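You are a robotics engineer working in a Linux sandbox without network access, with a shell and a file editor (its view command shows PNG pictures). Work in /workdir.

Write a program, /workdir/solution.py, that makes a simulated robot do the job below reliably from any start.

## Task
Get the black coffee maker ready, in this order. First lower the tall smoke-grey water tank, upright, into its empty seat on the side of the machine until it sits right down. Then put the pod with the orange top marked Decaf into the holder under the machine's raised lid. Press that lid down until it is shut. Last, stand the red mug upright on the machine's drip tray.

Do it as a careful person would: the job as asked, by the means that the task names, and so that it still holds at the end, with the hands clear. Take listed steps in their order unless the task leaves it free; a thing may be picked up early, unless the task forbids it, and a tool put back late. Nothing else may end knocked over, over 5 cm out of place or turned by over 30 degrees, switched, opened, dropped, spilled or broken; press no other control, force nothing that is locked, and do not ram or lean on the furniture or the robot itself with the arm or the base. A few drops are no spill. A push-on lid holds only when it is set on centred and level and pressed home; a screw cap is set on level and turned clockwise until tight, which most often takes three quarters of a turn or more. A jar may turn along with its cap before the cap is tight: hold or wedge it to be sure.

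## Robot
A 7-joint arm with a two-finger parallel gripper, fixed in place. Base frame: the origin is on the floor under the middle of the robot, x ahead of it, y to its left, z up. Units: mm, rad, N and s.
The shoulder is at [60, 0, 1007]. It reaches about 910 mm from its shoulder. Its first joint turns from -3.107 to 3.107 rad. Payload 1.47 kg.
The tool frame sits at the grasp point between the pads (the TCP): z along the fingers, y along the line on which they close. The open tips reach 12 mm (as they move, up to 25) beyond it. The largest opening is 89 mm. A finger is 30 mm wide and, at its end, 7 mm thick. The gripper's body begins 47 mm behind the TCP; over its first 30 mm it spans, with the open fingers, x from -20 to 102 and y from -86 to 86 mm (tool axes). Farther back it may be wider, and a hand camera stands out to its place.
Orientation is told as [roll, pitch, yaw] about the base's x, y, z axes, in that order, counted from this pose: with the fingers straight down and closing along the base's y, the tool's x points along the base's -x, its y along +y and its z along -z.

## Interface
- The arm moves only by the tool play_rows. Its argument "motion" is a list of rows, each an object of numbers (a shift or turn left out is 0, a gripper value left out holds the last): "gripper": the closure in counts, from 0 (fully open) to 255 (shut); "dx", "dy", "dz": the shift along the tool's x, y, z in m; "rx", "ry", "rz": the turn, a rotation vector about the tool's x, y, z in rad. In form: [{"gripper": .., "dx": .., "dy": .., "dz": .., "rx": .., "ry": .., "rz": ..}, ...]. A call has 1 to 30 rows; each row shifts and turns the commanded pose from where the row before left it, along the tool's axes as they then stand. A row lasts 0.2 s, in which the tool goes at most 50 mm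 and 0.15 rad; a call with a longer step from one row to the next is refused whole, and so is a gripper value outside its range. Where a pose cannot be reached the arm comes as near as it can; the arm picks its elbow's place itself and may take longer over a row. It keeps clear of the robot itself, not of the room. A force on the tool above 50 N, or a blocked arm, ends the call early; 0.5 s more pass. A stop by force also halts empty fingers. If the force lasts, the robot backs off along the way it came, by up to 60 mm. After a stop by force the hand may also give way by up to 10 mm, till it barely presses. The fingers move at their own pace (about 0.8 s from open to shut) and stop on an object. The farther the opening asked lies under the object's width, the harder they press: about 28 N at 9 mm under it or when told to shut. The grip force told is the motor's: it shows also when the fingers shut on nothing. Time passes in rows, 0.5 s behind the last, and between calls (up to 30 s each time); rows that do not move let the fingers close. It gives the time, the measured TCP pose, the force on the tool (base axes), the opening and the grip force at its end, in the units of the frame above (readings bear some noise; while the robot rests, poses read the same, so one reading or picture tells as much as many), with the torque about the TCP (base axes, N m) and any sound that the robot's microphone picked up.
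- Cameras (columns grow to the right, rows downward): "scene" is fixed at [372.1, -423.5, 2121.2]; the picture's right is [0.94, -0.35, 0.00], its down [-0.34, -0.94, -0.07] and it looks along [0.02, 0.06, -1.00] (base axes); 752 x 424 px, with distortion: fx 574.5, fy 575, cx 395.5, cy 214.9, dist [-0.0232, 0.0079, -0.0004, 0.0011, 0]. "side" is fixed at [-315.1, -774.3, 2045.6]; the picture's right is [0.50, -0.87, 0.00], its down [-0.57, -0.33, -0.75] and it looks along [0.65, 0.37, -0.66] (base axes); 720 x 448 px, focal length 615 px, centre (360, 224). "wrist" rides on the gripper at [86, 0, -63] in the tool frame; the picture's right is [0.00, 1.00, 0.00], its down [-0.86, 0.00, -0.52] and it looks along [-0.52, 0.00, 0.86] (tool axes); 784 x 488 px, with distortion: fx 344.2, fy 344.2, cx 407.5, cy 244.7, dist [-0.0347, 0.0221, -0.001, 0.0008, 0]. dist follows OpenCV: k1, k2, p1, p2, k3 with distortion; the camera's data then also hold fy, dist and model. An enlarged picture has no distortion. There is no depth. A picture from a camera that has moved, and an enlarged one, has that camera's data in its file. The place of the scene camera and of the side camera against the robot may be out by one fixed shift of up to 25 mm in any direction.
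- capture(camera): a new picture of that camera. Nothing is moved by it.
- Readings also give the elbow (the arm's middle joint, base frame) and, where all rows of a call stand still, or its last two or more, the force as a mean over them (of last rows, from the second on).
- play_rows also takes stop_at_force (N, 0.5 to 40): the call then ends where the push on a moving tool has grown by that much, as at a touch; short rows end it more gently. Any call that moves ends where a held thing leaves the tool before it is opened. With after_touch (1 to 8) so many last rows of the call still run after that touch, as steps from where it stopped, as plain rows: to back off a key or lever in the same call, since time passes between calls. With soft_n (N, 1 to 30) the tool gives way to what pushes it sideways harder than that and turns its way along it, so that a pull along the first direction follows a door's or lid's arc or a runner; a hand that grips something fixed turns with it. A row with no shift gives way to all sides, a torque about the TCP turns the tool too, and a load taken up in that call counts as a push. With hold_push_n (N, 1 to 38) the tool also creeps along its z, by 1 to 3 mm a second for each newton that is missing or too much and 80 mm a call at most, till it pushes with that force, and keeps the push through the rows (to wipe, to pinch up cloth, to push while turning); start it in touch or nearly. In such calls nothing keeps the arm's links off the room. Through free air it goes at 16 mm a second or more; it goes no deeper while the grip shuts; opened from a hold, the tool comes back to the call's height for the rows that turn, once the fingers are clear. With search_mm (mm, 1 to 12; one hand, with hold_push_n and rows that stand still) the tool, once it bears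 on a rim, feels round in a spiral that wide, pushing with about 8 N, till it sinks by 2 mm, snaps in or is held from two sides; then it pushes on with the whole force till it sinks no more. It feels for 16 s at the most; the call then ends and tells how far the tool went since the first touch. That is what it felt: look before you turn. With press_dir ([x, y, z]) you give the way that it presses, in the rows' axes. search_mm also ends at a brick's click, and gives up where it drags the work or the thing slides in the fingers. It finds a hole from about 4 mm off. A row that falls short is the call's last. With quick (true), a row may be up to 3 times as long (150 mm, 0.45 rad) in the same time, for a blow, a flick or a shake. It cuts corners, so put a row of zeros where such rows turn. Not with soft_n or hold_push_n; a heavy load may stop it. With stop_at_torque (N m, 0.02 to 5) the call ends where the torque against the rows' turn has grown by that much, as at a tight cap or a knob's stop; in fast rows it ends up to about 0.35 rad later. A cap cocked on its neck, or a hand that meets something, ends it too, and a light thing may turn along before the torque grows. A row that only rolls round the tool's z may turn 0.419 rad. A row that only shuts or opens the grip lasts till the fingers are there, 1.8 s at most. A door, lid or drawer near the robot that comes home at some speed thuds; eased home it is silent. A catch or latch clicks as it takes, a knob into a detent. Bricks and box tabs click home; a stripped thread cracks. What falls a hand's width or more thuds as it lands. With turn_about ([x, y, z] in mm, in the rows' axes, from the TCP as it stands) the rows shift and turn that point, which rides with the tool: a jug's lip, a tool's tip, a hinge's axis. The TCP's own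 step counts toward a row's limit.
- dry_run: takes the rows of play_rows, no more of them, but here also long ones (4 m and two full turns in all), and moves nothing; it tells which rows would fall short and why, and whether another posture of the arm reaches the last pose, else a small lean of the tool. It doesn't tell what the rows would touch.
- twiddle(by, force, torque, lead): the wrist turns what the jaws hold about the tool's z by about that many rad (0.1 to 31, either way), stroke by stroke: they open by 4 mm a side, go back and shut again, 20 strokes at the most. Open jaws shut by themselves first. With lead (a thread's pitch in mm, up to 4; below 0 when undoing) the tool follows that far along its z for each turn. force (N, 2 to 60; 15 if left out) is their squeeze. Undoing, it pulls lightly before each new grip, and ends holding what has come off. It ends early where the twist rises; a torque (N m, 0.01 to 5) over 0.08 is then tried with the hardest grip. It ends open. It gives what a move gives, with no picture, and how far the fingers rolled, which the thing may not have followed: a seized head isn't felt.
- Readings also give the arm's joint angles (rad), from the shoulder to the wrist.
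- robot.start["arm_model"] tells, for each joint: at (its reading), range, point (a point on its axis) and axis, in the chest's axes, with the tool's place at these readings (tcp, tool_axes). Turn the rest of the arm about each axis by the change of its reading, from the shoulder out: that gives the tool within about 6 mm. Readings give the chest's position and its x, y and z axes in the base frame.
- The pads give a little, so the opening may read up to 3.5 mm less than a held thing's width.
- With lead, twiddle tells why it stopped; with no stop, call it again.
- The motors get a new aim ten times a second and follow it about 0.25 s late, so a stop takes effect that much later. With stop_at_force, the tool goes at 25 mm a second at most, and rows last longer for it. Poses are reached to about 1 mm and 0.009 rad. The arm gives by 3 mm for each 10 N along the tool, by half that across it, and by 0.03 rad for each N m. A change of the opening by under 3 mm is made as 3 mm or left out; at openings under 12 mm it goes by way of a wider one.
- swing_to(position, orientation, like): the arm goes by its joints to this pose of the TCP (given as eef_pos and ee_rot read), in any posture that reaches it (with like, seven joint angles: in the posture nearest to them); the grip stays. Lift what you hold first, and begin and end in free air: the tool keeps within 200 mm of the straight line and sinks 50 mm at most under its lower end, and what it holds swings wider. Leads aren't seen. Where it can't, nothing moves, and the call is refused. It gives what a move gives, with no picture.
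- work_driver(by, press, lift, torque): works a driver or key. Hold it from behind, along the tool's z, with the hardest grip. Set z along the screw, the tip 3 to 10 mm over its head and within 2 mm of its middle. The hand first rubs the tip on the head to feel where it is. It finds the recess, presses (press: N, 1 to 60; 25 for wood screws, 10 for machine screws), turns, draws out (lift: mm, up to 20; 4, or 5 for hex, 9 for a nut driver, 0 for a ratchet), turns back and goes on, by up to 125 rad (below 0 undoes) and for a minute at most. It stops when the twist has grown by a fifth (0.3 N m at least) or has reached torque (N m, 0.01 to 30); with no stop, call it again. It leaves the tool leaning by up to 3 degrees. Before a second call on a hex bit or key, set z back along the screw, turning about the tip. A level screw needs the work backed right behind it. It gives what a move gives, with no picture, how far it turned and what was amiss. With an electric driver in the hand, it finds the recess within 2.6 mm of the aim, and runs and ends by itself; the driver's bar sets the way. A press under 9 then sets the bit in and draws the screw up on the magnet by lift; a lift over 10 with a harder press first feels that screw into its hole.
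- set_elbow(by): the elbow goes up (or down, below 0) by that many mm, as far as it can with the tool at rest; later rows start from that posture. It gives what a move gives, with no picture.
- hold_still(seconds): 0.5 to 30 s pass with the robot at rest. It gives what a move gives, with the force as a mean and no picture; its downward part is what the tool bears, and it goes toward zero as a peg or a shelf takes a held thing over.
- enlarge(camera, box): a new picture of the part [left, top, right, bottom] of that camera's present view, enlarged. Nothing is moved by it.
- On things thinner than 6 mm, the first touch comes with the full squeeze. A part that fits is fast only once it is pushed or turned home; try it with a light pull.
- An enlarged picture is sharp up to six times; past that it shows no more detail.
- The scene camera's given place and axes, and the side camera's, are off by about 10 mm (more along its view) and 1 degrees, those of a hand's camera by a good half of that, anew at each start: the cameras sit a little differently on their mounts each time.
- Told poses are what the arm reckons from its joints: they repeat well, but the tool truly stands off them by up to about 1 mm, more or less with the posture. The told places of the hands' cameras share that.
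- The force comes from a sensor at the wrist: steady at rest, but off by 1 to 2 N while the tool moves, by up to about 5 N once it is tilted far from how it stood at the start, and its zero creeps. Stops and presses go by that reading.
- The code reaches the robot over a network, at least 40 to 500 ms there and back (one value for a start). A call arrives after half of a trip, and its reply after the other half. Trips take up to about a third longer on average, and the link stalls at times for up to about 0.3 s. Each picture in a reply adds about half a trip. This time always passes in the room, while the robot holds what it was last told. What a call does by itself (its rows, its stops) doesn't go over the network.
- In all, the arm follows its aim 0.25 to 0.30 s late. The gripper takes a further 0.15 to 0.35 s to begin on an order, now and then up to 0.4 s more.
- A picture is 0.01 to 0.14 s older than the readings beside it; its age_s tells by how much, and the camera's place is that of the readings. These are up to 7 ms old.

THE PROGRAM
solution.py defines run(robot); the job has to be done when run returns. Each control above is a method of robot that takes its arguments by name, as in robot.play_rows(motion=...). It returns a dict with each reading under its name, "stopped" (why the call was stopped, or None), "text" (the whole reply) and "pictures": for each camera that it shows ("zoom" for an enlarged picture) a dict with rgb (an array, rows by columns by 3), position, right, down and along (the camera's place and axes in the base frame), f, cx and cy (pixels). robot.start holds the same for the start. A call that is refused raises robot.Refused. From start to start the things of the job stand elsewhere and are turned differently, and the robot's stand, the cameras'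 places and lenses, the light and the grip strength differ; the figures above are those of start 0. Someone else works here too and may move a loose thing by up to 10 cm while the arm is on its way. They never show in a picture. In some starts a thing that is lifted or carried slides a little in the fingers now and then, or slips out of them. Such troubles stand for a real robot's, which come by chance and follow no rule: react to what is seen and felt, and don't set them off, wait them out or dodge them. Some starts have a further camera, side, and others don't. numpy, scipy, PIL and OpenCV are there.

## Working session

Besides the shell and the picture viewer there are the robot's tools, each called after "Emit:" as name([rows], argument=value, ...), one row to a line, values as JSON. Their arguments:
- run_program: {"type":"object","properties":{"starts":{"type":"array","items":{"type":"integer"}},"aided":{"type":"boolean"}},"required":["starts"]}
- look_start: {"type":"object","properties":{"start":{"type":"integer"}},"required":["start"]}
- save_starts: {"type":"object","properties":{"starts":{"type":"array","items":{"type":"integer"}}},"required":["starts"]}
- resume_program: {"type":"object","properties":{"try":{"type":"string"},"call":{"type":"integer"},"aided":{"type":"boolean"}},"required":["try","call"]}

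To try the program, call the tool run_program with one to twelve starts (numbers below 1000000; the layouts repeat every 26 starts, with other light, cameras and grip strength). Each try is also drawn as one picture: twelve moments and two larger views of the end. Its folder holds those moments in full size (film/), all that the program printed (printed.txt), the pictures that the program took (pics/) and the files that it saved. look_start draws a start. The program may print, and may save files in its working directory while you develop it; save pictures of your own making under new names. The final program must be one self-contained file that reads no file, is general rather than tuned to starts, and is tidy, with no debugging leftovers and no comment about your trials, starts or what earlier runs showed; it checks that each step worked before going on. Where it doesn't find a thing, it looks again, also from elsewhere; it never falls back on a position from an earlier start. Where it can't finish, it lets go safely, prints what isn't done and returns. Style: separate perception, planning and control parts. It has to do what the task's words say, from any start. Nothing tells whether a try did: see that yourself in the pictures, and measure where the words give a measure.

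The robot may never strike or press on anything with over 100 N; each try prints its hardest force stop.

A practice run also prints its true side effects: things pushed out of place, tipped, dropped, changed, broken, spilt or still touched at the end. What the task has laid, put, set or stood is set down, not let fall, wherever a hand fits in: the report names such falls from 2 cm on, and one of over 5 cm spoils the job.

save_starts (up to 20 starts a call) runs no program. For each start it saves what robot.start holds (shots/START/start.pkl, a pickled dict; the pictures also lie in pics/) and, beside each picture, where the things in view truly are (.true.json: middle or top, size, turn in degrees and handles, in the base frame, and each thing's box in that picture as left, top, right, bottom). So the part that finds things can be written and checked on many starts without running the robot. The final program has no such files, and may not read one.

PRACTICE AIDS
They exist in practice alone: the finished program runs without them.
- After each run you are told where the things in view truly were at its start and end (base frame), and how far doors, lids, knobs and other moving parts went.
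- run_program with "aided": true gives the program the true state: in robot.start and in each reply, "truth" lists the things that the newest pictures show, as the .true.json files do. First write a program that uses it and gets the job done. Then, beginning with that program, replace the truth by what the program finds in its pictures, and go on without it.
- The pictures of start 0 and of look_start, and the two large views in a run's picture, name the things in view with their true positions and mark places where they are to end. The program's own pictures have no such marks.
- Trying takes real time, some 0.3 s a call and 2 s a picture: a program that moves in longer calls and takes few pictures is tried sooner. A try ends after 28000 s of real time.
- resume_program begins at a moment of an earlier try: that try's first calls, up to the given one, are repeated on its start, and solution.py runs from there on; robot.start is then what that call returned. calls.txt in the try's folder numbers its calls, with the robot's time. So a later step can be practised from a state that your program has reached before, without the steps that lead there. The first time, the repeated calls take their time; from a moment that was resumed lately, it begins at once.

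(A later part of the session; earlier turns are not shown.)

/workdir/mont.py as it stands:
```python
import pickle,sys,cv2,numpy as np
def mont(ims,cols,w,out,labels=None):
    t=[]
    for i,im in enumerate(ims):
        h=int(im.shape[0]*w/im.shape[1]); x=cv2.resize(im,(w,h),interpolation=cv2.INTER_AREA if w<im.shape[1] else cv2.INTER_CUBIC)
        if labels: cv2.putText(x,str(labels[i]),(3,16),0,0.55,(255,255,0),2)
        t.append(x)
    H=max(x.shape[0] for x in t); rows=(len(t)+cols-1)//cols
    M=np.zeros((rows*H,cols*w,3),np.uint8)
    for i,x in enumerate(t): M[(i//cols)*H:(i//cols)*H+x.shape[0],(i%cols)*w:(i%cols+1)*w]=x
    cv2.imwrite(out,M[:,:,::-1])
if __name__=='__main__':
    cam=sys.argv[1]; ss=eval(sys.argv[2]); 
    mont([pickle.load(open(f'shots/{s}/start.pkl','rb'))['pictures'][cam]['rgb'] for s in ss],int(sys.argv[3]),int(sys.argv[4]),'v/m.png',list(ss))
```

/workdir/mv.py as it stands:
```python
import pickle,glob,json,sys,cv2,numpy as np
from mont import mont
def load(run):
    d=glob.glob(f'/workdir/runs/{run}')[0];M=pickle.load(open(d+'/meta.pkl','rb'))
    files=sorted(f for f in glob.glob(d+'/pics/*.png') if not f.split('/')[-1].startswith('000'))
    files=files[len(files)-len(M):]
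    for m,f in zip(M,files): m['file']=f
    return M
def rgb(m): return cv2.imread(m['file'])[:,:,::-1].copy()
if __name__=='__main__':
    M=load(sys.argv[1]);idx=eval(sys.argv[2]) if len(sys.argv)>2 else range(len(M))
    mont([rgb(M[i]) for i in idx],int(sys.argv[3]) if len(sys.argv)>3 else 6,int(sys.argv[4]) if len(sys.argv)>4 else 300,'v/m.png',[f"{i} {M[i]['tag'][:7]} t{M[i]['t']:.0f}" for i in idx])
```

Emit:
run_program(starts=[133,134,135,136,137,138,139,140,141,142,143,144])

```text
start 133: the program ran to its end; ended at 210 s after 140 calls; force stops 0; side effects: none; picture: runs/036_start133/film.png
truly, at the start (base frame, mm): water tank middle [163.0, 502.0, 1040.0], turned 45.0 degrees; water tank seat top [-7.0, 660.0, 935.0], turned 45.0 degrees; coffee pod middle [457.0, 682.0, 936.0], turned 36.0 degrees; pod holder top [187.0, 633.0, 1130.0], turned 45.0 degrees; pod lid middle [172.0, 648.0, 1240.0], turned to 61.9 degrees (shut 0.0, open 75.0); mug middle [335.0, 728.0, 963.0], turned -176.0 degrees; drip tray top [187.0, 633.0, 935.0], turned 45.0 degrees
truly, at the end (base frame, mm): water tank middle [-8.0, 662.0, 1060.0], turned 45.0 degrees; water tank seat top [-7.0, 660.0, 935.0], turned 45.0 degrees; coffee pod middle [189.0, 633.0, 1151.0], turned 63.0 degrees; pod holder top [187.0, 633.0, 1130.0], turned 45.0 degrees; pod lid middle [190.0, 630.0, 1189.0], turned to -0.0 degrees (shut 0.0, open 75.0); mug middle [181.0, 616.0, 983.0], turned -149.0 degrees; drip tray top [187.0, 633.0, 935.0], turned 45.0 degrees; pod coffee maker middle [96.0, 669.0, 1062.0], turned 45.0 degrees; large cup button middle [113.0, 757.0, 1212.0], slid to -0.0 (shut 0.0, open 2.0); small cup button middle [64.0, 707.0,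 1212.0], slid to -0.0 (shut 0.0, open 2.0); coffee drawer middle [184.0, 746.0, 779.0], slid to 0.0 (shut 0.0, open 444.0); coffee pod box middle [220.0, 892.0, 1035.0], turned 135.0 degrees; coffee pod middle [218.0, 890.0, 940.0], turned -65.0 degrees; coffee maker power button middle [46.0, 774.0, 1212.0], slid to -0.0 (shut 0.0, open 2.0); coffee pod middle [256.0, 928.0, 940.0], turned 175.0 degrees; coffee pod middle [182.0, 926.0, 940.0], turned -25.0 degrees
truly, parts that move: pod lid turns from 0 (shut) to 75 (open) degrees: 61.9 at the start, -0 to 61.9 on the way, -0 at the end; small cup button slides from 0 (shut) to 2 (open) mm: -0 at the start, -0 to -0 on the way, -0 at the end; large cup button slides from 0 (shut) to 2 (open) mm: -0 at the start, -0 to -0 on the way, -0 at the end; coffee maker power button slides from 0 (shut) to 2 (open) mm: -0 at the start, -0 to -0 on the way, -0 at the end; disc tray slides from 0 (shut) to 135 (open) mm: 0 at the start, 0 to 0 on the way, 0 at the end; coffee drawer slides from 0 (shut) to 444 (open) mm: 0 at the start, 0 to 0 on the way, 0 at the end; chip clip jaw turns from 0 (shut) to 24 (open) degrees: -0 at the start, -0 to -0 on the way, -0 at the end; radio power button slides from 0 (shut) to 2 (open) mm: -0 at the start, -0 to -0 on the way, -0 at the end
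tank:wall c8 h90 d40 [-110.6  -74.8  915. ]
pod:top c8 h60 d21 [ 225.4 -156.8  915. ]
mug:body c6 h78 d8 [184.2 -49.2 915. ]
The coffee maker is ready.

start 134: the program ran to its end; ended at 279 s after 169 calls; force stops 0; side effects: none; picture: runs/036_start134/film.png
truly, at the start (base frame, mm): water tank middle [420.0, 290.0, 1040.0], turned 0.0 degrees; coffee pod middle [550.0, 204.0, 936.0], turned -71.0 degrees; pod holder top [530.0, 365.0, 1130.0], turned 0.0 degrees; pod lid middle [530.0, 387.0, 1240.0], turned to 61.9 degrees (shut 0.0, open 75.0); mug middle [931.0, 227.0, 963.0], turned 168.0 degrees; drip tray top [530.0, 365.0, 935.0], turned 0.0 degrees
truly, at the end (base frame, mm): water tank middle [413.0, 523.0, 1060.0], turned -1.0 degrees; coffee pod middle [531.0, 368.0, 1151.0], turned -71.0 degrees; pod lid middle [530.0, 361.0, 1189.0], turned to -0.0 degrees (shut 0.0, open 75.0); mug middle [520.0, 346.0, 983.0], turned -121.0 degrees; drip tray top [530.0, 365.0, 935.0], turned 0.0 degrees; pod coffee maker middle [491.0, 455.0, 1062.0], turned 0.0 degrees; small cup button middle [495.0, 505.0, 1212.0], slid to -0.0 (shut 0.0, open 2.0); large cup button middle [565.0, 505.0, 1212.0], slid to -0.0 (shut 0.0, open 2.0); coffee maker power button middle [530.0, 565.0, 1212.0], slid to -0.0 (shut 0.0, open 2.0); coffee drawer middle [608.0, 447.0, 779.0], slid to 0.0 (shut 0.0, open 444.0)
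truly, parts that move: pod lid turns from 0 (shut) to 75 (open) degrees: 61.9 at the start, -0 to 61.9 on the way, -0 at the end; large cup button slides from 0 (shut) to 2 (open) mm: -0 at the start, -0 to -0 on the way, -0 at the end; small cup button slides from 0 (shut) to 2 (open) mm: -0 at the start, -0 to -0 on the way, -0 at the end; coffee maker power button slides from 0 (shut) to 2 (open) mm: -0 at the start, -0 to -0 on the way, -0 at the end; disc tray slides from 0 (shut) to 135 (open) mm: 0 at the start, 0 to 0 on the way, 0 at the end; radio power button slides from 0 (shut) to 2 (open) mm: -0 at the start, -0 to -0 on the way, -0 at the end; left dish cabinet door turns from 0 (shut) to 100 (open) degrees: 0 at the start, 0 to 0 on the way, 0 at the end; coffee drawer slides from 0 (shut) to 444 (open) mm: 0 at the start, 0 to 0 on the way, 0 at the end
tank:wall c8 h90 d40 [-108.7  -75.7  915. ]
pod:top c7 h90 d21 [  20.8 -160.8  915. ]
mug:*bar c19 h1 d25 [ 420.7 -140.7  915. ]
  t207.8 pic37 slid mug [-1.   1.2 -4.4] 2.6 at [ 420.5 -140.4  916.3]
  t215.3 pic38 slid mug [ 1.3 -2.8 -4.1] 3.0 at [  91.4 -139.2  916.8]
The mug has slid in the fingers; looking again.
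mug:handle c4 h44 d30 [  90.1 -140.4  915. ]
The coffee maker is ready.

start 135: the program ran to its end; ended at 276 s after 184 calls; force stops 0; side effects: none; picture: runs/036_start135/film.png
truly, at the start (base frame, mm): water tank middle [420.0, 290.0, 1040.0], turned 0.0 degrees; water tank seat top [412.0, 522.0, 935.0], turned 0.0 degrees; coffee pod middle [657.0, 359.0, 936.0], turned -56.0 degrees; pod holder top [530.0, 365.0, 1130.0], turned 0.0 degrees; pod lid middle [530.0, 387.0, 1240.0], turned to 61.9 degrees (shut 0.0, open 75.0); mug middle [908.0, 275.0, 963.0], turned 29.0 degrees; drip tray top [530.0, 365.0, 935.0], turned 0.0 degrees
truly, at the end (base frame, mm): water tank middle [414.0, 521.0, 1060.0], turned 0.0 degrees; coffee pod middle [531.0, 365.0, 1151.0], turned -55.0 degrees; pod holder top [530.0, 365.0, 1130.0], turned 0.0 degrees; pod lid middle [530.0, 361.0, 1189.0], turned to -0.0 degrees (shut 0.0, open 75.0); mug middle [544.0, 362.0, 983.0], turned 40.0 degrees; drip tray top [530.0, 365.0, 935.0], turned 0.0 degrees; pod coffee maker middle [491.0, 455.0, 1062.0], turned 0.0 degrees; small cup button middle [495.0, 505.0, 1212.0], slid to -0.0 (shut 0.0, open 2.0); large cup button middle [565.0, 505.0, 1212.0], slid to -0.0 (shut 0.0, open 2.0); coffee drawer middle [608.0, 447.0, 779.0], slid to 0.0 (shut 0.0, open 444.0); coffee maker power button middle [530.0, 565.0, 1212.0], slid to -0.0 (shut 0.0, open 2.0); coffee pod middle [733.0, 525.0, 940.0], turned -110.0 degrees; coffee pod box middle [737.0, 525.0, 1035.0], turned 90.0 degrees; coffee pod middle [787.0, 525.0, 940.0], turned 130.0 degrees; coffee pod middle [733.0, 576.0, 940.0], turned -70.0 degrees
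truly, parts that move: pod lid turns from 0 (shut) to 75 (open) degrees: 61.9 at the start, -0 to 61.9 on the way, -0 at the end; large cup button slides from 0 (shut) to 2 (open) mm: -0 at the start, -0 to -0 on the way, -0 at the end; small cup button slides from 0 (shut) to 2 (open) mm: -0 at the start, -0 to -0 on the way, -0 at the end; coffee maker power button slides from 0 (shut) to 2 (open) mm: -0 at the start, -0 to -0 on the way, -0 at the end; disc tray slides from 0 (shut) to 135 (open) mm: 0 at the start, 0 to 0 on the way, 0 at the end; radio power button slides from 0 (shut) to 2 (open) mm: -0 at the start, -0 to -0 on the way, -0 at the end; coffee drawer slides from 0 (shut) to 444 (open) mm: 0 at the start, 0 to 0 on the way, 0 at the end; chip clip jaw turns from 0 (shut) to 24 (open) degrees: -0 at the start, -0 to -0 on the way, -0 at the end
tank:wall c7 h90 d40 [-111.   -74.5  915. ]
pod:top c8 h75 d21 [127.1  -6.3 915. ]
  t88.5 pic20 check_place pod None
The pod is not where it was; looking again.
pod:top c8 h90 d21 [ 98.7 -82.1 915. ]
  squeeze 23.8 44.8
mug:*body c4 h45 d14 [361.2 -98.1 915. ]
  t205.2 pic42 slid mug [-2.1 -2.4  2.2] 0.2 at [361.9 -96.5 925.7]
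mug:body c5 h74 d8 [  90.7 -136.6  915. ]
  t268.2 pic57 slid mug [-1.3 -2.9 -0.5] 1.0 at [ -0.8 -13.3 937.3]
The coffee maker is ready.

start 136: the program ran to its end; ended at 272 s after 146 calls; force stops 0; side effects: none; picture: runs/036_start136/film.png
truly, at the start (base frame, mm): water tank middle [562.0, -63.0, 1040.0], turned -134.0 degrees; water tank seat top [731.0, 148.0, 935.0], turned -45.0 degrees; coffee pod middle [819.0, -191.0, 936.0], turned -102.0 degrees; pod holder top [704.0, -46.0, 1130.0], turned -45.0 degrees; pod lid middle [719.0, -31.0, 1240.0], turned to 61.9 degrees (shut 0.0, open 75.0); mug middle [775.0, -322.0, 963.0], turned 52.0 degrees; drip tray top [704.0, -46.0, 935.0], turned -45.0 degrees
truly, at the end (base frame, mm): water tank middle [730.0, 150.0, 1060.0], turned -46.0 degrees; coffee pod middle [704.0, -47.0, 1151.0], turned -60.0 degrees; pod holder top [704.0, -46.0, 1130.0], turned -45.0 degrees; pod lid middle [701.0, -49.0, 1189.0], turned to -0.0 degrees (shut 0.0, open 75.0); mug middle [694.0, -36.0, 983.0], turned 95.0 degrees; drip tray top [704.0, -46.0, 935.0], turned -45.0 degrees; pod coffee maker middle [739.0, 46.0, 1062.0], turned -45.0 degrees; large cup button middle [827.0, 28.0, 1212.0], slid to -0.0 (shut 0.0, open 2.0); small cup button middle [778.0, 78.0, 1212.0], slid to -0.0 (shut 0.0, open 2.0); coffee drawer middle [817.0, -43.0, 779.0], slid to 0.0 (shut 0.0, open 444.0); coffee pod box middle [963.0, -79.0, 1035.0], turned 45.0 degrees; coffee pod middle [960.0, -76.0, 940.0], turned -155.0 degrees; coffee maker power button middle [845.0, 95.0, 1212.0], slid to -0.0 (shut 0.0, open 2.0); coffee pod middle [998.0, -115.0, 940.0], turned 85.0 degrees; coffee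 pod middle [996.0, -40.0, 940.0], turned -115.0 degrees; coffee pod middle [1034.0, -78.0, 940.0], turned 125.0 degrees
truly, parts that move: pod lid turns from 0 (shut) to 75 (open) degrees: 61.9 at the start, 0 to 61.9 on the way, -0 at the end; large cup button slides from 0 (shut) to 2 (open) mm: -0 at the start, -0 to -0 on the way, -0 at the end; small cup button slides from 0 (shut) to 2 (open) mm: -0 at the start, -0 to -0 on the way, -0 at the end; coffee maker power button slides from 0 (shut) to 2 (open) mm: -0 at the start, -0 to -0 on the way, -0 at the end; disc tray slides from 0 (shut) to 135 (open) mm: 0 at the start, 0 to 0 on the way, 0 at the end; radio power button slides from 0 (shut) to 2 (open) mm: -0 at the start, -0 to -0 on the way, -0 at the end; coffee drawer slides from 0 (shut) to 444 (open) mm: 0 at the start, 0 to 0 on the way, 0 at the end; left dish cabinet door turns from 0 (shut) to 100 (open) degrees: 0 at the start, 0 to 0 on the way, 0 at the end
tank:wall c15 h1 d40 [ -87.9 -112.3  915. ]
pod:top c10 h45 d18 [183.8 -21.  915. ]
mug:body c5 h62 d8 [ 248.8 -161.5  915. ]
The coffee maker is ready.

start 137: the program ran to its end; ended at 269 s after 146 calls; force stops 0; side effects: none; picture: runs/036_start137/film.png
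truly, at the start (base frame, mm): water tank middle [320.0, 390.0, 1040.0], turned 0.0 degrees; water tank seat top [312.0, 622.0, 935.0], turned 0.0 degrees; coffee pod middle [523.0, 318.0, 936.0], turned -107.0 degrees; pod holder top [430.0, 465.0, 1130.0], turned 0.0 degrees; pod lid middle [430.0, 487.0, 1240.0], turned to 61.9 degrees (shut 0.0, open 75.0); mug middle [700.0, 331.0, 963.0], turned 109.0 degrees; drip tray top [430.0, 465.0, 935.0], turned 0.0 degrees
truly, at the end (base frame, mm): water tank middle [311.0, 622.0, 1060.0], turned 0.0 degrees; coffee pod middle [428.0, 465.0, 1151.0], turned -106.0 degrees; pod holder top [430.0, 465.0, 1130.0], turned 0.0 degrees; pod lid middle [430.0, 461.0, 1189.0], turned to -0.0 degrees (shut 0.0, open 75.0); mug middle [416.0, 466.0, 983.0], turned 138.0 degrees; drip tray top [430.0, 465.0, 935.0], turned 0.0 degrees; pod coffee maker middle [391.0, 555.0, 1062.0], turned 0.0 degrees; large cup button middle [465.0, 605.0, 1212.0], slid to -0.0 (shut 0.0, open 2.0); small cup button middle [395.0, 605.0, 1212.0], slid to -0.0 (shut 0.0, open 2.0); coffee drawer middle [508.0, 547.0, 779.0], slid to 0.0 (shut 0.0, open 444.0); coffee pod box middle [637.0, 625.0, 1035.0], turned 90.0 degrees; coffee maker power button middle [430.0, 665.0, 1212.0], slid to -0.0 (shut 0.0, open 2.0); coffee pod middle [687.0, 625.0, 940.0], turned 130.0 degrees; coffee pod middle [687.0, 676.0, 940.0], turned 170.0 degrees
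truly, parts that move: pod lid turns from 0 (shut) to 75 (open) degrees: 61.9 at the start, -0 to 61.9 on the way, -0 at the end; large cup button slides from 0 (shut) to 2 (open) mm: -0 at the start, -0 to -0 on the way, -0 at the end; small cup button slides from 0 (shut) to 2 (open) mm: -0 at the start, -0 to -0 on the way, -0 at the end; coffee maker power button slides from 0 (shut) to 2 (open) mm: -0 at the start, -0 to -0 on the way, -0 at the end; radio power button slides from 0 (shut) to 2 (open) mm: -0 at the start, -0 to -0 on the way, -0 at the end; disc play button slides from 0 (shut) to 2 (open) mm: -0 at the start, -0 to -0 on the way, -0 at the end; disc tray slides from 0 (shut) to 135 (open) mm: 0 at the start, 0 to 0 on the way, 0 at the end; next track button slides from 0 (shut) to 2 (open) mm: -0 at the start, -0 to -0 on the way, -0 at the end
  swing off [0.37, -1.03, 0.18, 2.38, 0.76, 0.78, -0.66] [1.79, -0.74, -0.31, 1.88, 2.34, -0.97, -2.56] None
tank:wall c7 h90 d40 [-110.2  -74.9  915. ]
pod:top c8 h90 d21 [  92.7 -146.9  915. ]
mug:body c5 h76 d8 [ 275.  -152.1  915. ]
The coffee maker is ready.

start 138: the program ran to its end; ended at 212 s after 145 calls; force stops 0; side effects: none; picture: runs/036_start138/film.png
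truly, at the start (base frame, mm): water tank middle [440.0, -270.0, 1040.0], turned -90.0 degrees; water tank seat top [672.0, -262.0, 935.0], turned -90.0 degrees; coffee pod middle [482.0, -531.0, 936.0], turned -123.0 degrees; pod holder top [515.0, -380.0, 1130.0], turned -90.0 degrees; pod lid middle [537.0, -380.0, 1240.0], turned to 61.9 degrees (shut 0.0, open 75.0); mug middle [389.0, -677.0, 963.0], turned 152.0 degrees; drip tray top [515.0, -380.0, 935.0], turned -90.0 degrees
truly, at the end (base frame, mm): water tank middle [672.0, -260.0, 1060.0], turned -90.0 degrees; coffee pod middle [514.0, -379.0, 1151.0], turned -123.0 degrees; pod holder top [515.0, -380.0, 1130.0], turned -90.0 degrees; pod lid middle [511.0, -380.0, 1189.0], turned to -0.0 degrees (shut 0.0, open 75.0); mug middle [493.0, -380.0, 983.0], turned 180.0 degrees; drip tray top [515.0, -380.0, 935.0], turned -90.0 degrees; pod coffee maker middle [605.0, -341.0, 1062.0], turned -90.0 degrees; small cup button middle [655.0, -345.0, 1212.0], slid to -0.0 (shut 0.0, open 2.0); large cup button middle [655.0, -415.0, 1212.0], slid to -0.0 (shut 0.0, open 2.0); coffee drawer middle [597.0, -458.0, 779.0], slid to 0.0 (shut 0.0, open 444.0); coffee maker power button middle [715.0, -380.0, 1212.0], slid to -0.0 (shut 0.0, open 2.0); coffee pod box middle [675.0, -587.0, 1035.0], turned 0.0 degrees; coffee pod middle [675.0, -583.0, 940.0], turned 160.0 degrees
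truly, parts that move: pod lid turns from 0 (shut) to 75 (open) degrees: 61.9 at the start, -0 to 61.9 on the way, -0 at the end; large cup button slides from 0 (shut) to 2 (open) mm: -0 at the start, -0 to -0 on the way, -0 at the end; small cup button slides from 0 (shut) to 2 (open) mm: -0 at the start, -0 to -0 on the way, -0 at the end; coffee maker power button slides from 0 (shut) to 2 (open) mm: -0 at the start, -0 to -0 on the way, -0 at the end; disc tray slides from 0 (shut) to 135 (open) mm: 0 at the start, 0 to 0 on the way, 0 at the end; radio power button slides from 0 (shut) to 2 (open) mm: -0 at the start, -0 to -0 on the way, -0 at the end; disc play button slides from 0 (shut) to 2 (open) mm: -0 at the start, -0 to -0 on the way, -0 at the end; next track button slides from 0 (shut) to 2 (open) mm: -0 at the start, -0 to -0 on the way, -0 at the end
tank:wall c8 h90 d40 [-110.1  -75.4  915. ]
pod:top c8 h90 d21 [150.7 -33.3 915. ]
mug:handle c5 h64 d30 [ 305.7 -111.3  915. ]
The coffee maker is ready.

start 139: the program ran to its end; ended at 283 s after 152 calls; force stops 0; side effects: none; picture: runs/036_start139/film.png
truly, at the start (base frame, mm): water tank middle [120.0, 490.0, 1040.0], turned 0.0 degrees; water tank seat top [112.0, 722.0, 935.0], turned 0.0 degrees; coffee pod middle [239.0, 434.0, 936.0], turned -161.0 degrees; pod holder top [230.0, 565.0, 1130.0], turned 0.0 degrees; pod lid middle [230.0, 587.0, 1240.0], turned to 61.9 degrees (shut 0.0, open 75.0); mug middle [458.0, 550.0, 963.0], turned -100.0 degrees; drip tray top [230.0, 565.0, 935.0], turned 0.0 degrees
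truly, at the end (base frame, mm): water tank middle [114.0, 723.0, 1060.0], turned 0.0 degrees; coffee pod middle [231.0, 566.0, 1151.0], turned -178.0 degrees; pod holder top [230.0, 565.0, 1130.0], turned 0.0 degrees; pod lid middle [230.0, 561.0, 1189.0], turned to -0.0 degrees (shut 0.0, open 75.0); mug middle [235.0, 545.0, 983.0], turned -75.0 degrees; drip tray top [230.0, 565.0, 935.0], turned 0.0 degrees; pod coffee maker middle [191.0, 655.0, 1062.0], turned 0.0 degrees; coffee pod middle [433.0, 674.0, 940.0], turned -150.0 degrees; large cup button middle [265.0, 705.0, 1212.0], slid to -0.0 (shut 0.0, open 2.0); small cup button middle [195.0, 705.0, 1212.0], slid to -0.0 (shut 0.0, open 2.0); coffee pod middle [487.0, 674.0, 940.0], turned 90.0 degrees; coffee drawer middle [308.0, 647.0, 779.0], slid to 0.0 (shut 0.0, open 444.0); coffee pod box middle [437.0, 725.0, 1035.0], turned 90.0 degrees; coffee pod middle [433.0, 725.0, 940.0], turned -110.0 degrees; coffee maker power button middle [230.0, 765.0, 1212.0], slid to -0.0 (shut 0.0, open 2.0); coffee pod middle [487.0, 725.0, 940.0], turned 130.0 degrees
truly, parts that move: pod lid turns from 0 (shut) to 75 (open) degrees: 61.9 at the start, -0 to 61.9 on the way, -0 at the end; large cup button slides from 0 (shut) to 2 (open) mm: -0 at the start, -0 to -0 on the way, -0 at the end; small cup button slides from 0 (shut) to 2 (open) mm: -0 at the start, -0 to -0 on the way, -0 at the end; coffee maker power button slides from 0 (shut) to 2 (open) mm: -0 at the start, -0 to -0 on the way, -0 at the end; disc tray slides from 0 (shut) to 135 (open) mm: 0 at the start, 0 to 0 on the way, 0 at the end; radio power button slides from 0 (shut) to 2 (open) mm: -0 at the start, -0 to -0 on the way, -0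 at the end; disc play button slides from 0 (shut) to 2 (open) mm: -0 at the start, -0 to -0 on the way, -0 at the end; coffee drawer slides from 0 (shut) to 444 (open) mm: 0 at the start, 0 to 0 on the way, 0 at the end
tank:wall c14 h90 d40 [-110.1  -75.5  915. ]
pod:top c9 h105 d21 [   9.3 -130.9  915. ]
mug:handle c5 h82 d30 [230.9   3.4 915. ]
The coffee maker is ready.

start 140: the program ran to its end; ended at 247 s after 141 calls; force stops 0; side effects: none; picture: runs/036_start140/film.png
truly, at the start (base frame, mm): water tank middle [320.0, 290.0, 1040.0], turned 0.0 degrees; water tank seat top [312.0, 522.0, 935.0], turned 0.0 degrees; coffee pod middle [468.0, 247.0, 936.0], turned 38.0 degrees; pod holder top [430.0, 365.0, 1130.0], turned 0.0 degrees; pod lid middle [430.0, 387.0, 1240.0], turned to 61.9 degrees (shut 0.0, open 75.0); mug middle [813.0, 227.0, 963.0], turned 1.0 degrees; drip tray top [430.0, 365.0, 935.0], turned 0.0 degrees
truly, at the end (base frame, mm): water tank middle [315.0, 527.0, 1060.0], turned 0.0 degrees; coffee pod middle [431.0, 365.0, 1151.0], turned 38.0 degrees; pod holder top [430.0, 365.0, 1130.0], turned 0.0 degrees; pod lid middle [430.0, 361.0, 1189.0], turned to -0.0 degrees (shut 0.0, open 75.0); mug middle [443.0, 369.0, 983.0], turned 46.0 degrees; drip tray top [430.0, 365.0, 935.0], turned 0.0 degrees; pod coffee maker middle [391.0, 455.0, 1062.0], turned 0.0 degrees; small cup button middle [395.0, 505.0, 1212.0], slid to -0.0 (shut 0.0, open 2.0); large cup button middle [465.0, 505.0, 1212.0], slid to -0.0 (shut 0.0, open 2.0); coffee drawer middle [508.0, 447.0, 779.0], slid to 0.0 (shut 0.0, open 444.0); coffee maker power button middle [430.0, 565.0, 1212.0], slid to -0.0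 (shut 0.0, open 2.0); coffee pod middle [687.0, 474.0, 940.0], turned 90.0 degrees; coffee pod box middle [637.0, 525.0, 1035.0], turned 90.0 degrees; coffee pod middle [687.0, 525.0, 940.0], turned 130.0 degrees; coffee pod middle [633.0, 576.0, 940.0], turned -70.0 degrees
truly, parts that move: pod lid turns from 0 (shut) to 75 (open) degrees: 61.9 at the start, -0 to 61.9 on the way, -0 at the end; large cup button slides from 0 (shut) to 2 (open) mm: -0 at the start, -0 to -0 on the way, -0 at the end; small cup button slides from 0 (shut) to 2 (open) mm: -0 at the start, -0 to -0 on the way, -0 at the end; coffee maker power button slides from 0 (shut) to 2 (open) mm: -0 at the start, -0 to -0 on the way, -0 at the end; disc tray slides from 0 (shut) to 135 (open) mm: 0 at the start, 0 to 0 on the way, 0 at the end; radio power button slides from 0 (shut) to 2 (open) mm: -0 at the start, -0 to -0 on the way, -0 at the end; coffee drawer slides from 0 (shut) to 444 (open) mm: 0 at the start, 0 to 0 on the way, 0 at the end; disc play button slides from 0 (shut) to 2 (open) mm: -0 at the start, -0 to -0 on the way, -0 at the end
tank:wall c7 h90 d40 [-111.1  -75.9  915. ]
  t61.1 pic13 slid tank [ 0.3 -0.7 -5.6] 0.1 at [-120.7  -28.8  963.2]
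pod:top c7 h90 d21 [  38.2 -118.2  915. ]
mug:body c6 h49 d8 [ 365.  -135.8  915. ]
  t225.3 pic38 slid mug [-0.3 -4.1 -2.3] 0.5 at [  -0.1 -137.3  921.6]
The coffee maker is ready.

start 141: the program ran to its end; ended at 223 s after 151 calls; force stops 0; side effects: none; picture: runs/036_start141/film.png
truly, at the start (base frame, mm): water tank middle [320.0, 390.0, 1040.0], turned 0.0 degrees; water tank seat top [312.0, 622.0, 935.0], turned 0.0 degrees; coffee pod middle [591.0, 304.0, 936.0], turned 90.0 degrees; pod holder top [430.0, 465.0, 1130.0], turned 0.0 degrees; pod lid middle [430.0, 487.0, 1240.0], turned to 61.9 degrees (shut 0.0, open 75.0); mug middle [717.0, 406.0, 963.0], turned -72.0 degrees
truly, at the end (base frame, mm): water tank middle [312.0, 622.0, 1060.0], turned 0.0 degrees; water tank seat top [312.0, 622.0, 935.0], turned 0.0 degrees; coffee pod middle [437.0, 421.0, 954.0], turned -95.0 degrees; pod holder top [430.0, 465.0, 1130.0], turned 0.0 degrees; pod lid middle [430.0, 487.0, 1239.0], turned to 61.8 degrees (shut 0.0, open 75.0); mug middle [717.0, 406.0, 963.0], turned -72.0 degrees; chip clip jaw middle [842.0, 541.0, 927.0], turned to -0.0 degrees (shut 0.0, open 24.0); chip clip middle [831.0, 539.0, 920.0], turned 100.0 degrees; coffee pod middle [687.0, 574.0, 940.0], turned 90.0 degrees; coffee pod box middle [637.0, 625.0, 1035.0], turned 90.0 degrees; coffee pod middle [687.0, 625.0, 940.0], turned 130.0 degrees; coffee pod middle [633.0, 625.0, 940.0], turned -110.0 degrees; lens wipes box middle [975.0, 570.0, 951.0], turned 86.0 degrees; coffee pod middle [687.0, 676.0, 940.0], turned 170.0 degrees; coffee pod middle [633.0, 676.0, 940.0], turned -70.0 degrees; utensil drawer middle [948.0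, 547.0, 779.0], slid to 0.0 (shut 0.0, open 444.0)
truly, parts that move: pod lid turns from 0 (shut) to 75 (open) degrees: 61.9 at the start, 61.8 to 61.9 on the way, 61.8 at the end; large cup button slides from 0 (shut) to 2 (open) mm: -0 at the start, -0 to -0 on the way, -0 at the end; small cup button slides from 0 (shut) to 2 (open) mm: -0 at the start, -0 to -0 on the way, -0 at the end; coffee maker power button slides from 0 (shut) to 2 (open) mm: -0 at the start, -0 to -0 on the way, -0 at the end; radio power button slides from 0 (shut) to 2 (open) mm: -0 at the start, -0 to -0 on the way, -0 at the end; disc play button slides from 0 (shut) to 2 (open) mm: -0 at the start, -0 to -0 on the way, -0 at the end; next track button slides from 0 (shut) to 2 (open) mm: -0 at the start, -0 to -0 on the way, -0 at the end; disc tray slides from 0 (shut) to 135 (open) mm: 0 at the start, 0 to 0 on the way, 0 at the end
  swing off [0.37, -1.03, 0.18, 2.38, 0.77, 0.78, -0.67] [1.8, -0.75, -0.31, 1.89, 2.33, -0.97, -2.54] None
tank:wall c8 h90 d40 [-109.7  -74.7  915. ]
  t68.2 pic13 slid tank [ -0.   -0.4 -20. ] 0.0 at [-121.5  -31.9  942.2]
The tank has slid in the fingers; looking again.
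tank:wall c7 h90 d40 [-123.1  -32.5  915. ]
pod:top c8 h90 d21 [ 160.9 -160.8  915. ]
  squeeze 27.7 44.5
  t 166.9 STOP stopped in row 5: the held thing left the tool; the commanded pose is now the measured one thud [  -0.1  -55.8 1209.7] 42.9 [ 1.  -0.3  0.6]
The pod slipped out; looking again.
  t183.6 pic38 update pod None
  t191.0 pic39 update pod None
  t198.0 pic40 update pod None
  t204.7 pic41 update pod None
  t213.1 pic42 update pod None
  t222.6 pic43 update pod None
Stopped: the pod is nowhere to be seen. Not done: the pod is not in the holder; the lid is not shut; the mug is not on the drip tray.

start 142: the program ran to its end; ended at 214 s after 149 calls; force stops 0; side effects: none; picture: runs/036_start142/film.png
truly, at the start (base frame, mm): water tank middle [573.0, -163.0, 1040.0], turned -45.0 degrees; water tank seat top [731.0, 7.0, 935.0], turned -45.0 degrees; coffee pod middle [634.0, -286.0, 936.0], turned 155.0 degrees; pod holder top [704.0, -187.0, 1130.0], turned -45.0 degrees; pod lid middle [719.0, -172.0, 1240.0], turned to 61.9 degrees (shut 0.0, open 75.0); mug middle [772.0, -376.0, 963.0], turned 5.0 degrees; drip tray top [704.0, -187.0, 935.0], turned -45.0 degrees; whiskey glass middle [671.0, 256.0, 1260.0], turned -49.0 degrees; whiskey glass middle [600.0, 330.0, 1260.0], turned -33.0 degrees; whiskey glass middle [530.0, 400.0, 1260.0], turned -49.0 degrees; small cup button middle [778.0, -64.0, 1212.0], slid to -0.0 (shut 0.0, open 2.0); tumbler middle [640.0, 289.0, 1503.0], turned -33.0 degrees; tumbler middle [580.0, 345.0, 1503.0], turned -39.0 degrees; whiskey glass middle [674.0, 403.0, 1260.0], turned -42.0 degrees; whiskey glass middle [602.0, 468.0, 1260.0], turned -46.0 degrees; tumbler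 middle [517.0, 410.0, 1503.0], turned -51.0 degrees
truly, at the end (base frame, mm): water tank middle [733.0, 7.0, 1060.0], turned -45.0 degrees; coffee pod middle [704.0, -187.0, 1151.0], turned -162.0 degrees; pod holder top [704.0, -187.0, 1130.0], turned -45.0 degrees; pod lid middle [701.0, -190.0, 1189.0], turned to -0.0 degrees (shut 0.0, open 75.0); mug middle [713.0, -195.0, 983.0], turned 2.0 degrees; drip tray top [704.0, -187.0, 935.0], turned -45.0 degrees; pod coffee maker middle [739.0, -96.0, 1062.0], turned -45.0 degrees; small cup button middle [778.0, -64.0, 1212.0], slid to -0.0 (shut 0.0, open 2.0); large cup button middle [827.0, -113.0, 1212.0], slid to -0.0 (shut 0.0, open 2.0); coffee pod middle [924.0, -254.0, 940.0], turned 165.0 degrees; coffee drawer middle [817.0, -184.0, 779.0], slid to 0.0 (shut 0.0, open 444.0); coffee maker power button middle [845.0, -46.0, 1212.0], slid to -0.0 (shut 0.0, open 2.0); coffee pod middle [962.0, -292.0, 940.0], turned 45.0 degrees; coffee pod middle [960.0, -218.0, 940.0], turned -155.0 degrees; coffee pod box middle [963.0, -220.0, 1035.0], turned 45.0 degrees; coffee pod middle [998.0, -256.0, 940.0], turned 85.0 degrees
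truly, parts that move: pod lid turns from 0 (shut) to 75 (open) degrees: 61.9 at the start, -0 to 61.9 on the way, -0 at the end; small cup button slides from 0 (shut) to 2 (open) mm: -0 at the start, -0 to -0 on the way, -0 at the end; large cup button slides from 0 (shut) to 2 (open) mm: -0 at the start, -0 to -0 on the way, -0 at the end; coffee maker power button slides from 0 (shut) to 2 (open) mm: -0 at the start, -0 to -0 on the way, -0 at the end; disc tray slides from 0 (shut) to 135 (open) mm: 0 at the start, 0 to 0 on the way, 0 at the end; radio power button slides from 0 (shut) to 2 (open) mm: -0 at the start, -0 to -0 on the way, -0 at the end; coffee drawer slides from 0 (shut) to 444 (open) mm: 0 at the start, 0 to 0 on the way, 0 at the end; disc play button slides from 0 (shut) to 2 (open) mm: -0 at the start, -0 to -0 on the way, -0 at the end
tank:wall c8 h90 d40 [-109.   -75.6  915. ]
pod:top c8 h90 d21 [  21.3 -118.9  915. ]
  t78.8 pic20 check_place pod None
The pod is not where it was; looking again.
pod:top c9 h45 d18 [  81.9 -115.8  915. ]
mug:body c7 h78 d8 [ 171.  -100.3  915. ]
The coffee maker is ready.

start 143: the program ran to its end; ended at 245 s after 137 calls; force stops 0; side effects: none; picture: runs/036_start143/film.png
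truly, at the start (base frame, mm): water tank middle [270.0, 440.0, 1040.0], turned 0.0 degrees; water tank seat top [262.0, 672.0, 935.0], turned 0.0 degrees; coffee pod middle [645.0, 350.0, 936.0], turned 22.0 degrees; pod holder top [380.0, 515.0, 1130.0], turned 0.0 degrees; pod lid middle [380.0, 537.0, 1240.0], turned to 61.9 degrees (shut 0.0, open 75.0); mug middle [662.0, 468.0, 963.0], turned 7.0 degrees; drip tray top [380.0, 515.0, 935.0], turned 0.0 degrees
truly, at the end (base frame, mm): water tank middle [263.0, 673.0, 1060.0], turned 0.0 degrees; coffee pod middle [381.0, 515.0, 1151.0], turned 39.0 degrees; pod holder top [380.0, 515.0, 1130.0], turned 0.0 degrees; pod lid middle [380.0, 511.0, 1189.0], turned to -0.0 degrees (shut 0.0, open 75.0); mug middle [399.0, 511.0, 983.0], turned 25.0 degrees; drip tray top [380.0, 515.0, 935.0], turned 0.0 degrees; pod coffee maker middle [341.0, 605.0, 1062.0], turned 0.0 degrees; large cup button middle [415.0, 655.0, 1212.0], slid to -0.0 (shut 0.0, open 2.0); small cup button middle [345.0, 655.0, 1212.0], slid to -0.0 (shut 0.0, open 2.0); coffee drawer middle [458.0, 597.0, 779.0], slid to 0.0 (shut 0.0, open 444.0); coffee pod middle [637.0, 624.0, 940.0], turned 90.0 degrees; coffee maker power button middle [380.0, 715.0, 1212.0], slid to -0.0 (shut 0.0, open 2.0); coffee pod box middle [587.0, 675.0, 1035.0], turned 90.0 degrees; coffee pod middle [637.0, 675.0, 940.0], turned 130.0 degrees; coffee pod middle [583.0, 726.0, 940.0], turned -70.0 degrees
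truly, parts that move: pod lid turns from 0 (shut) to 75 (open) degrees: 61.9 at the start, -0 to 61.9 on the way, -0 at the end; large cup button slides from 0 (shut) to 2 (open) mm: -0 at the start, -0 to -0 on the way, -0 at the end; small cup button slides from 0 (shut) to 2 (open) mm: -0 at the start, -0 to -0 on the way, -0 at the end; coffee maker power button slides from 0 (shut) to 2 (open) mm: -0 at the start, -0 to -0 on the way, -0 at the end; disc tray slides from 0 (shut) to 135 (open) mm: 0 at the start, 0 to 0 on the way, 0 at the end; radio power button slides from 0 (shut) to 2 (open) mm: -0 at the start, -0 to -0 on the way, -0 at the end; disc play button slides from 0 (shut) to 2 (open) mm: -0 at the start, -0 to -0 on the way, -0 at the end; next track button slides from 0 (shut) to 2 (open) mm: -0 at the start, -0 to -0 on the way, -0 at the end
tank:wall c7 h90 d40 [-110.6  -75.2  915. ]
pod:top c8 h75 d21 [ 266.5 -164.5  915. ]
mug:body c6 h68 d8 [263.5 -48.1 915. ]
  t220.1 pic38 slid mug [ 0.9 -3.7 -2.3] 0.7 at [   0.9 -139.1  923.8]
The coffee maker is ready.

start 144: the program ran to its end; ended at 232 s after 158 calls; force stops 0; side effects: none; picture: runs/036_start144/film.png
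truly, at the start (base frame, mm): water tank middle [220.0, 390.0, 1040.0], turned 0.0 degrees; water tank seat top [212.0, 622.0, 935.0], turned 0.0 degrees; coffee pod middle [319.0, 350.0, 936.0], turned -40.0 degrees; pod holder top [330.0, 465.0, 1130.0], turned 0.0 degrees; pod lid middle [330.0, 487.0, 1240.0], turned to 61.9 degrees (shut 0.0, open 75.0); mug middle [542.0, 388.0, 963.0], turned 165.0 degrees; drip tray top [330.0, 465.0, 935.0], turned 0.0 degrees
truly, at the end (base frame, mm): water tank middle [209.0, 623.0, 1060.0], turned -1.0 degrees; coffee pod middle [327.0, 463.0, 1151.0], turned -85.0 degrees; pod holder top [330.0, 465.0, 1130.0], turned 0.0 degrees; pod lid middle [330.0, 461.0, 1189.0], turned to -0.0 degrees (shut 0.0, open 75.0); mug middle [310.0, 458.0, 983.0], turned 167.0 degrees; drip tray top [330.0, 465.0, 935.0], turned 0.0 degrees; pod coffee maker middle [291.0, 555.0, 1062.0], turned 0.0 degrees; large cup button middle [365.0, 605.0, 1212.0], slid to -0.0 (shut 0.0, open 2.0); small cup button middle [295.0, 605.0, 1212.0], slid to -0.0 (shut 0.0, open 2.0); coffee drawer middle [408.0, 547.0, 779.0], slid to 0.0 (shut 0.0, open 444.0); coffee pod box middle [537.0, 625.0, 1035.0], turned 90.0 degrees; coffee pod middle [533.0, 625.0, 940.0], turned -110.0 degrees; coffee maker power button middle [330.0, 665.0, 1212.0], slid to -0.0 (shut 0.0, open 2.0); coffee pod middle [587.0, 625.0, 940.0], turned 130.0 degrees; coffee pod middle [533.0, 676.0, 940.0], turned -70.0 degrees; coffee pod middle [587.0, 676.0, 940.0], turned 170.0 degrees
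truly, parts that move: pod lid turns from 0 (shut) to 75 (open) degrees: 61.9 at the start, -0 to 61.9 on the way, -0 at the end; large cup button slides from 0 (shut) to 2 (open) mm: -0 at the start, -0 to -0 on the way, -0 at the end; small cup button slides from 0 (shut) to 2 (open) mm: -0 at the start, -0 to -0 on the way, -0 at the end; coffee maker power button slides from 0 (shut) to 2 (open) mm: -0 at the start, -0 to -0 on the way, -0 at the end; disc tray slides from 0 (shut) to 135 (open) mm: 0 at the start, 0 to 0 on the way, 0 at the end; radio power button slides from 0 (shut) to 2 (open) mm: -0 at the start, -0 to -0 on the way, -0 at the end; coffee drawer slides from 0 (shut) to 444 (open) mm: 0 at the start, 0 to 0 on the way, 0 at the end; disc play button slides from 0 (shut) to 2 (open) mm: -0 at the start, -0 to -0 on the way, -0 at the end
tank:wall c8 h90 d40 [-108.8  -75.9  915. ]
pod:top c8 h105 d21 [  -9.9 -114.5  915. ]
  t96.3 pic21 check_place pod None
The pod is not where it was; looking again.
pod:top c9 h120 d21 [ -93.2 -118.9  915. ]
mug:body c6 h104 d8 [232. -80. 915.]
The coffee maker is ready.
```

```bash
cd /workdir && python3 - <<'E'
import mv
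for i,m in enumerate(mv.load('036_start141')):
    if i>=30: print(i,m['tag'],m['cam'],m['t'],m['w'],(m['base']@m['tool'])[:3,3].round())
E
python3 mv.py 036_start141 "[33,34,35,37,38,39,40,41]" 4 400; grep -n "16[4-9]\.\|17[0-9]\." runs/036_start141/calls.txt
```

```text
30 check_place wrist 145.8 67.6 [ 161. -239. 1005.]
31 check_place wrist 149.4 67.6 [ 161. -179.  972.]
32 check_place wrist 152.8 67.6 [ 161. -168.  960.]
33 in_hand wrist 155.8 44.5 [ 161. -168.  985.]
34 in_hand wrist 159.4 44.5 [  -0. -113.  984.]
35 in_hand wrist 163.8 44.5 [  -0. -113. 1211.]
36 update_from_above scene 177.9 68.0 [  -0. -185. 1274.]
37 update_from_above scene 177.9 68.0 [  -0. -185. 1274.]
38 look_at wrist 183.6 88.9 [ -84. -215. 1244.]
39 look_at wrist 191.0 88.9 [-110. -195. 1064.]
40 look_at wrist 198.0 88.9 [ -99. -125. 1279.]
41 look_at wrist 204.7 88.9 [ 138. -193. 1066.]
42 look_at wrist 213.1 88.9 [-219. -242. 1107.]
43 look_at wrist 222.6 88.9 [ 308. -193. 1065.]
117:117 166.9 s play_rows
118:118 168.4 s play_rows
119:119 170.0 s play_rows
120:120 171.3 s play_rows
121:121 174.7 s play_rows
122:122 177.9 s play_rows
123:123 178.0 s capture
124:124 179.0 s capture
```

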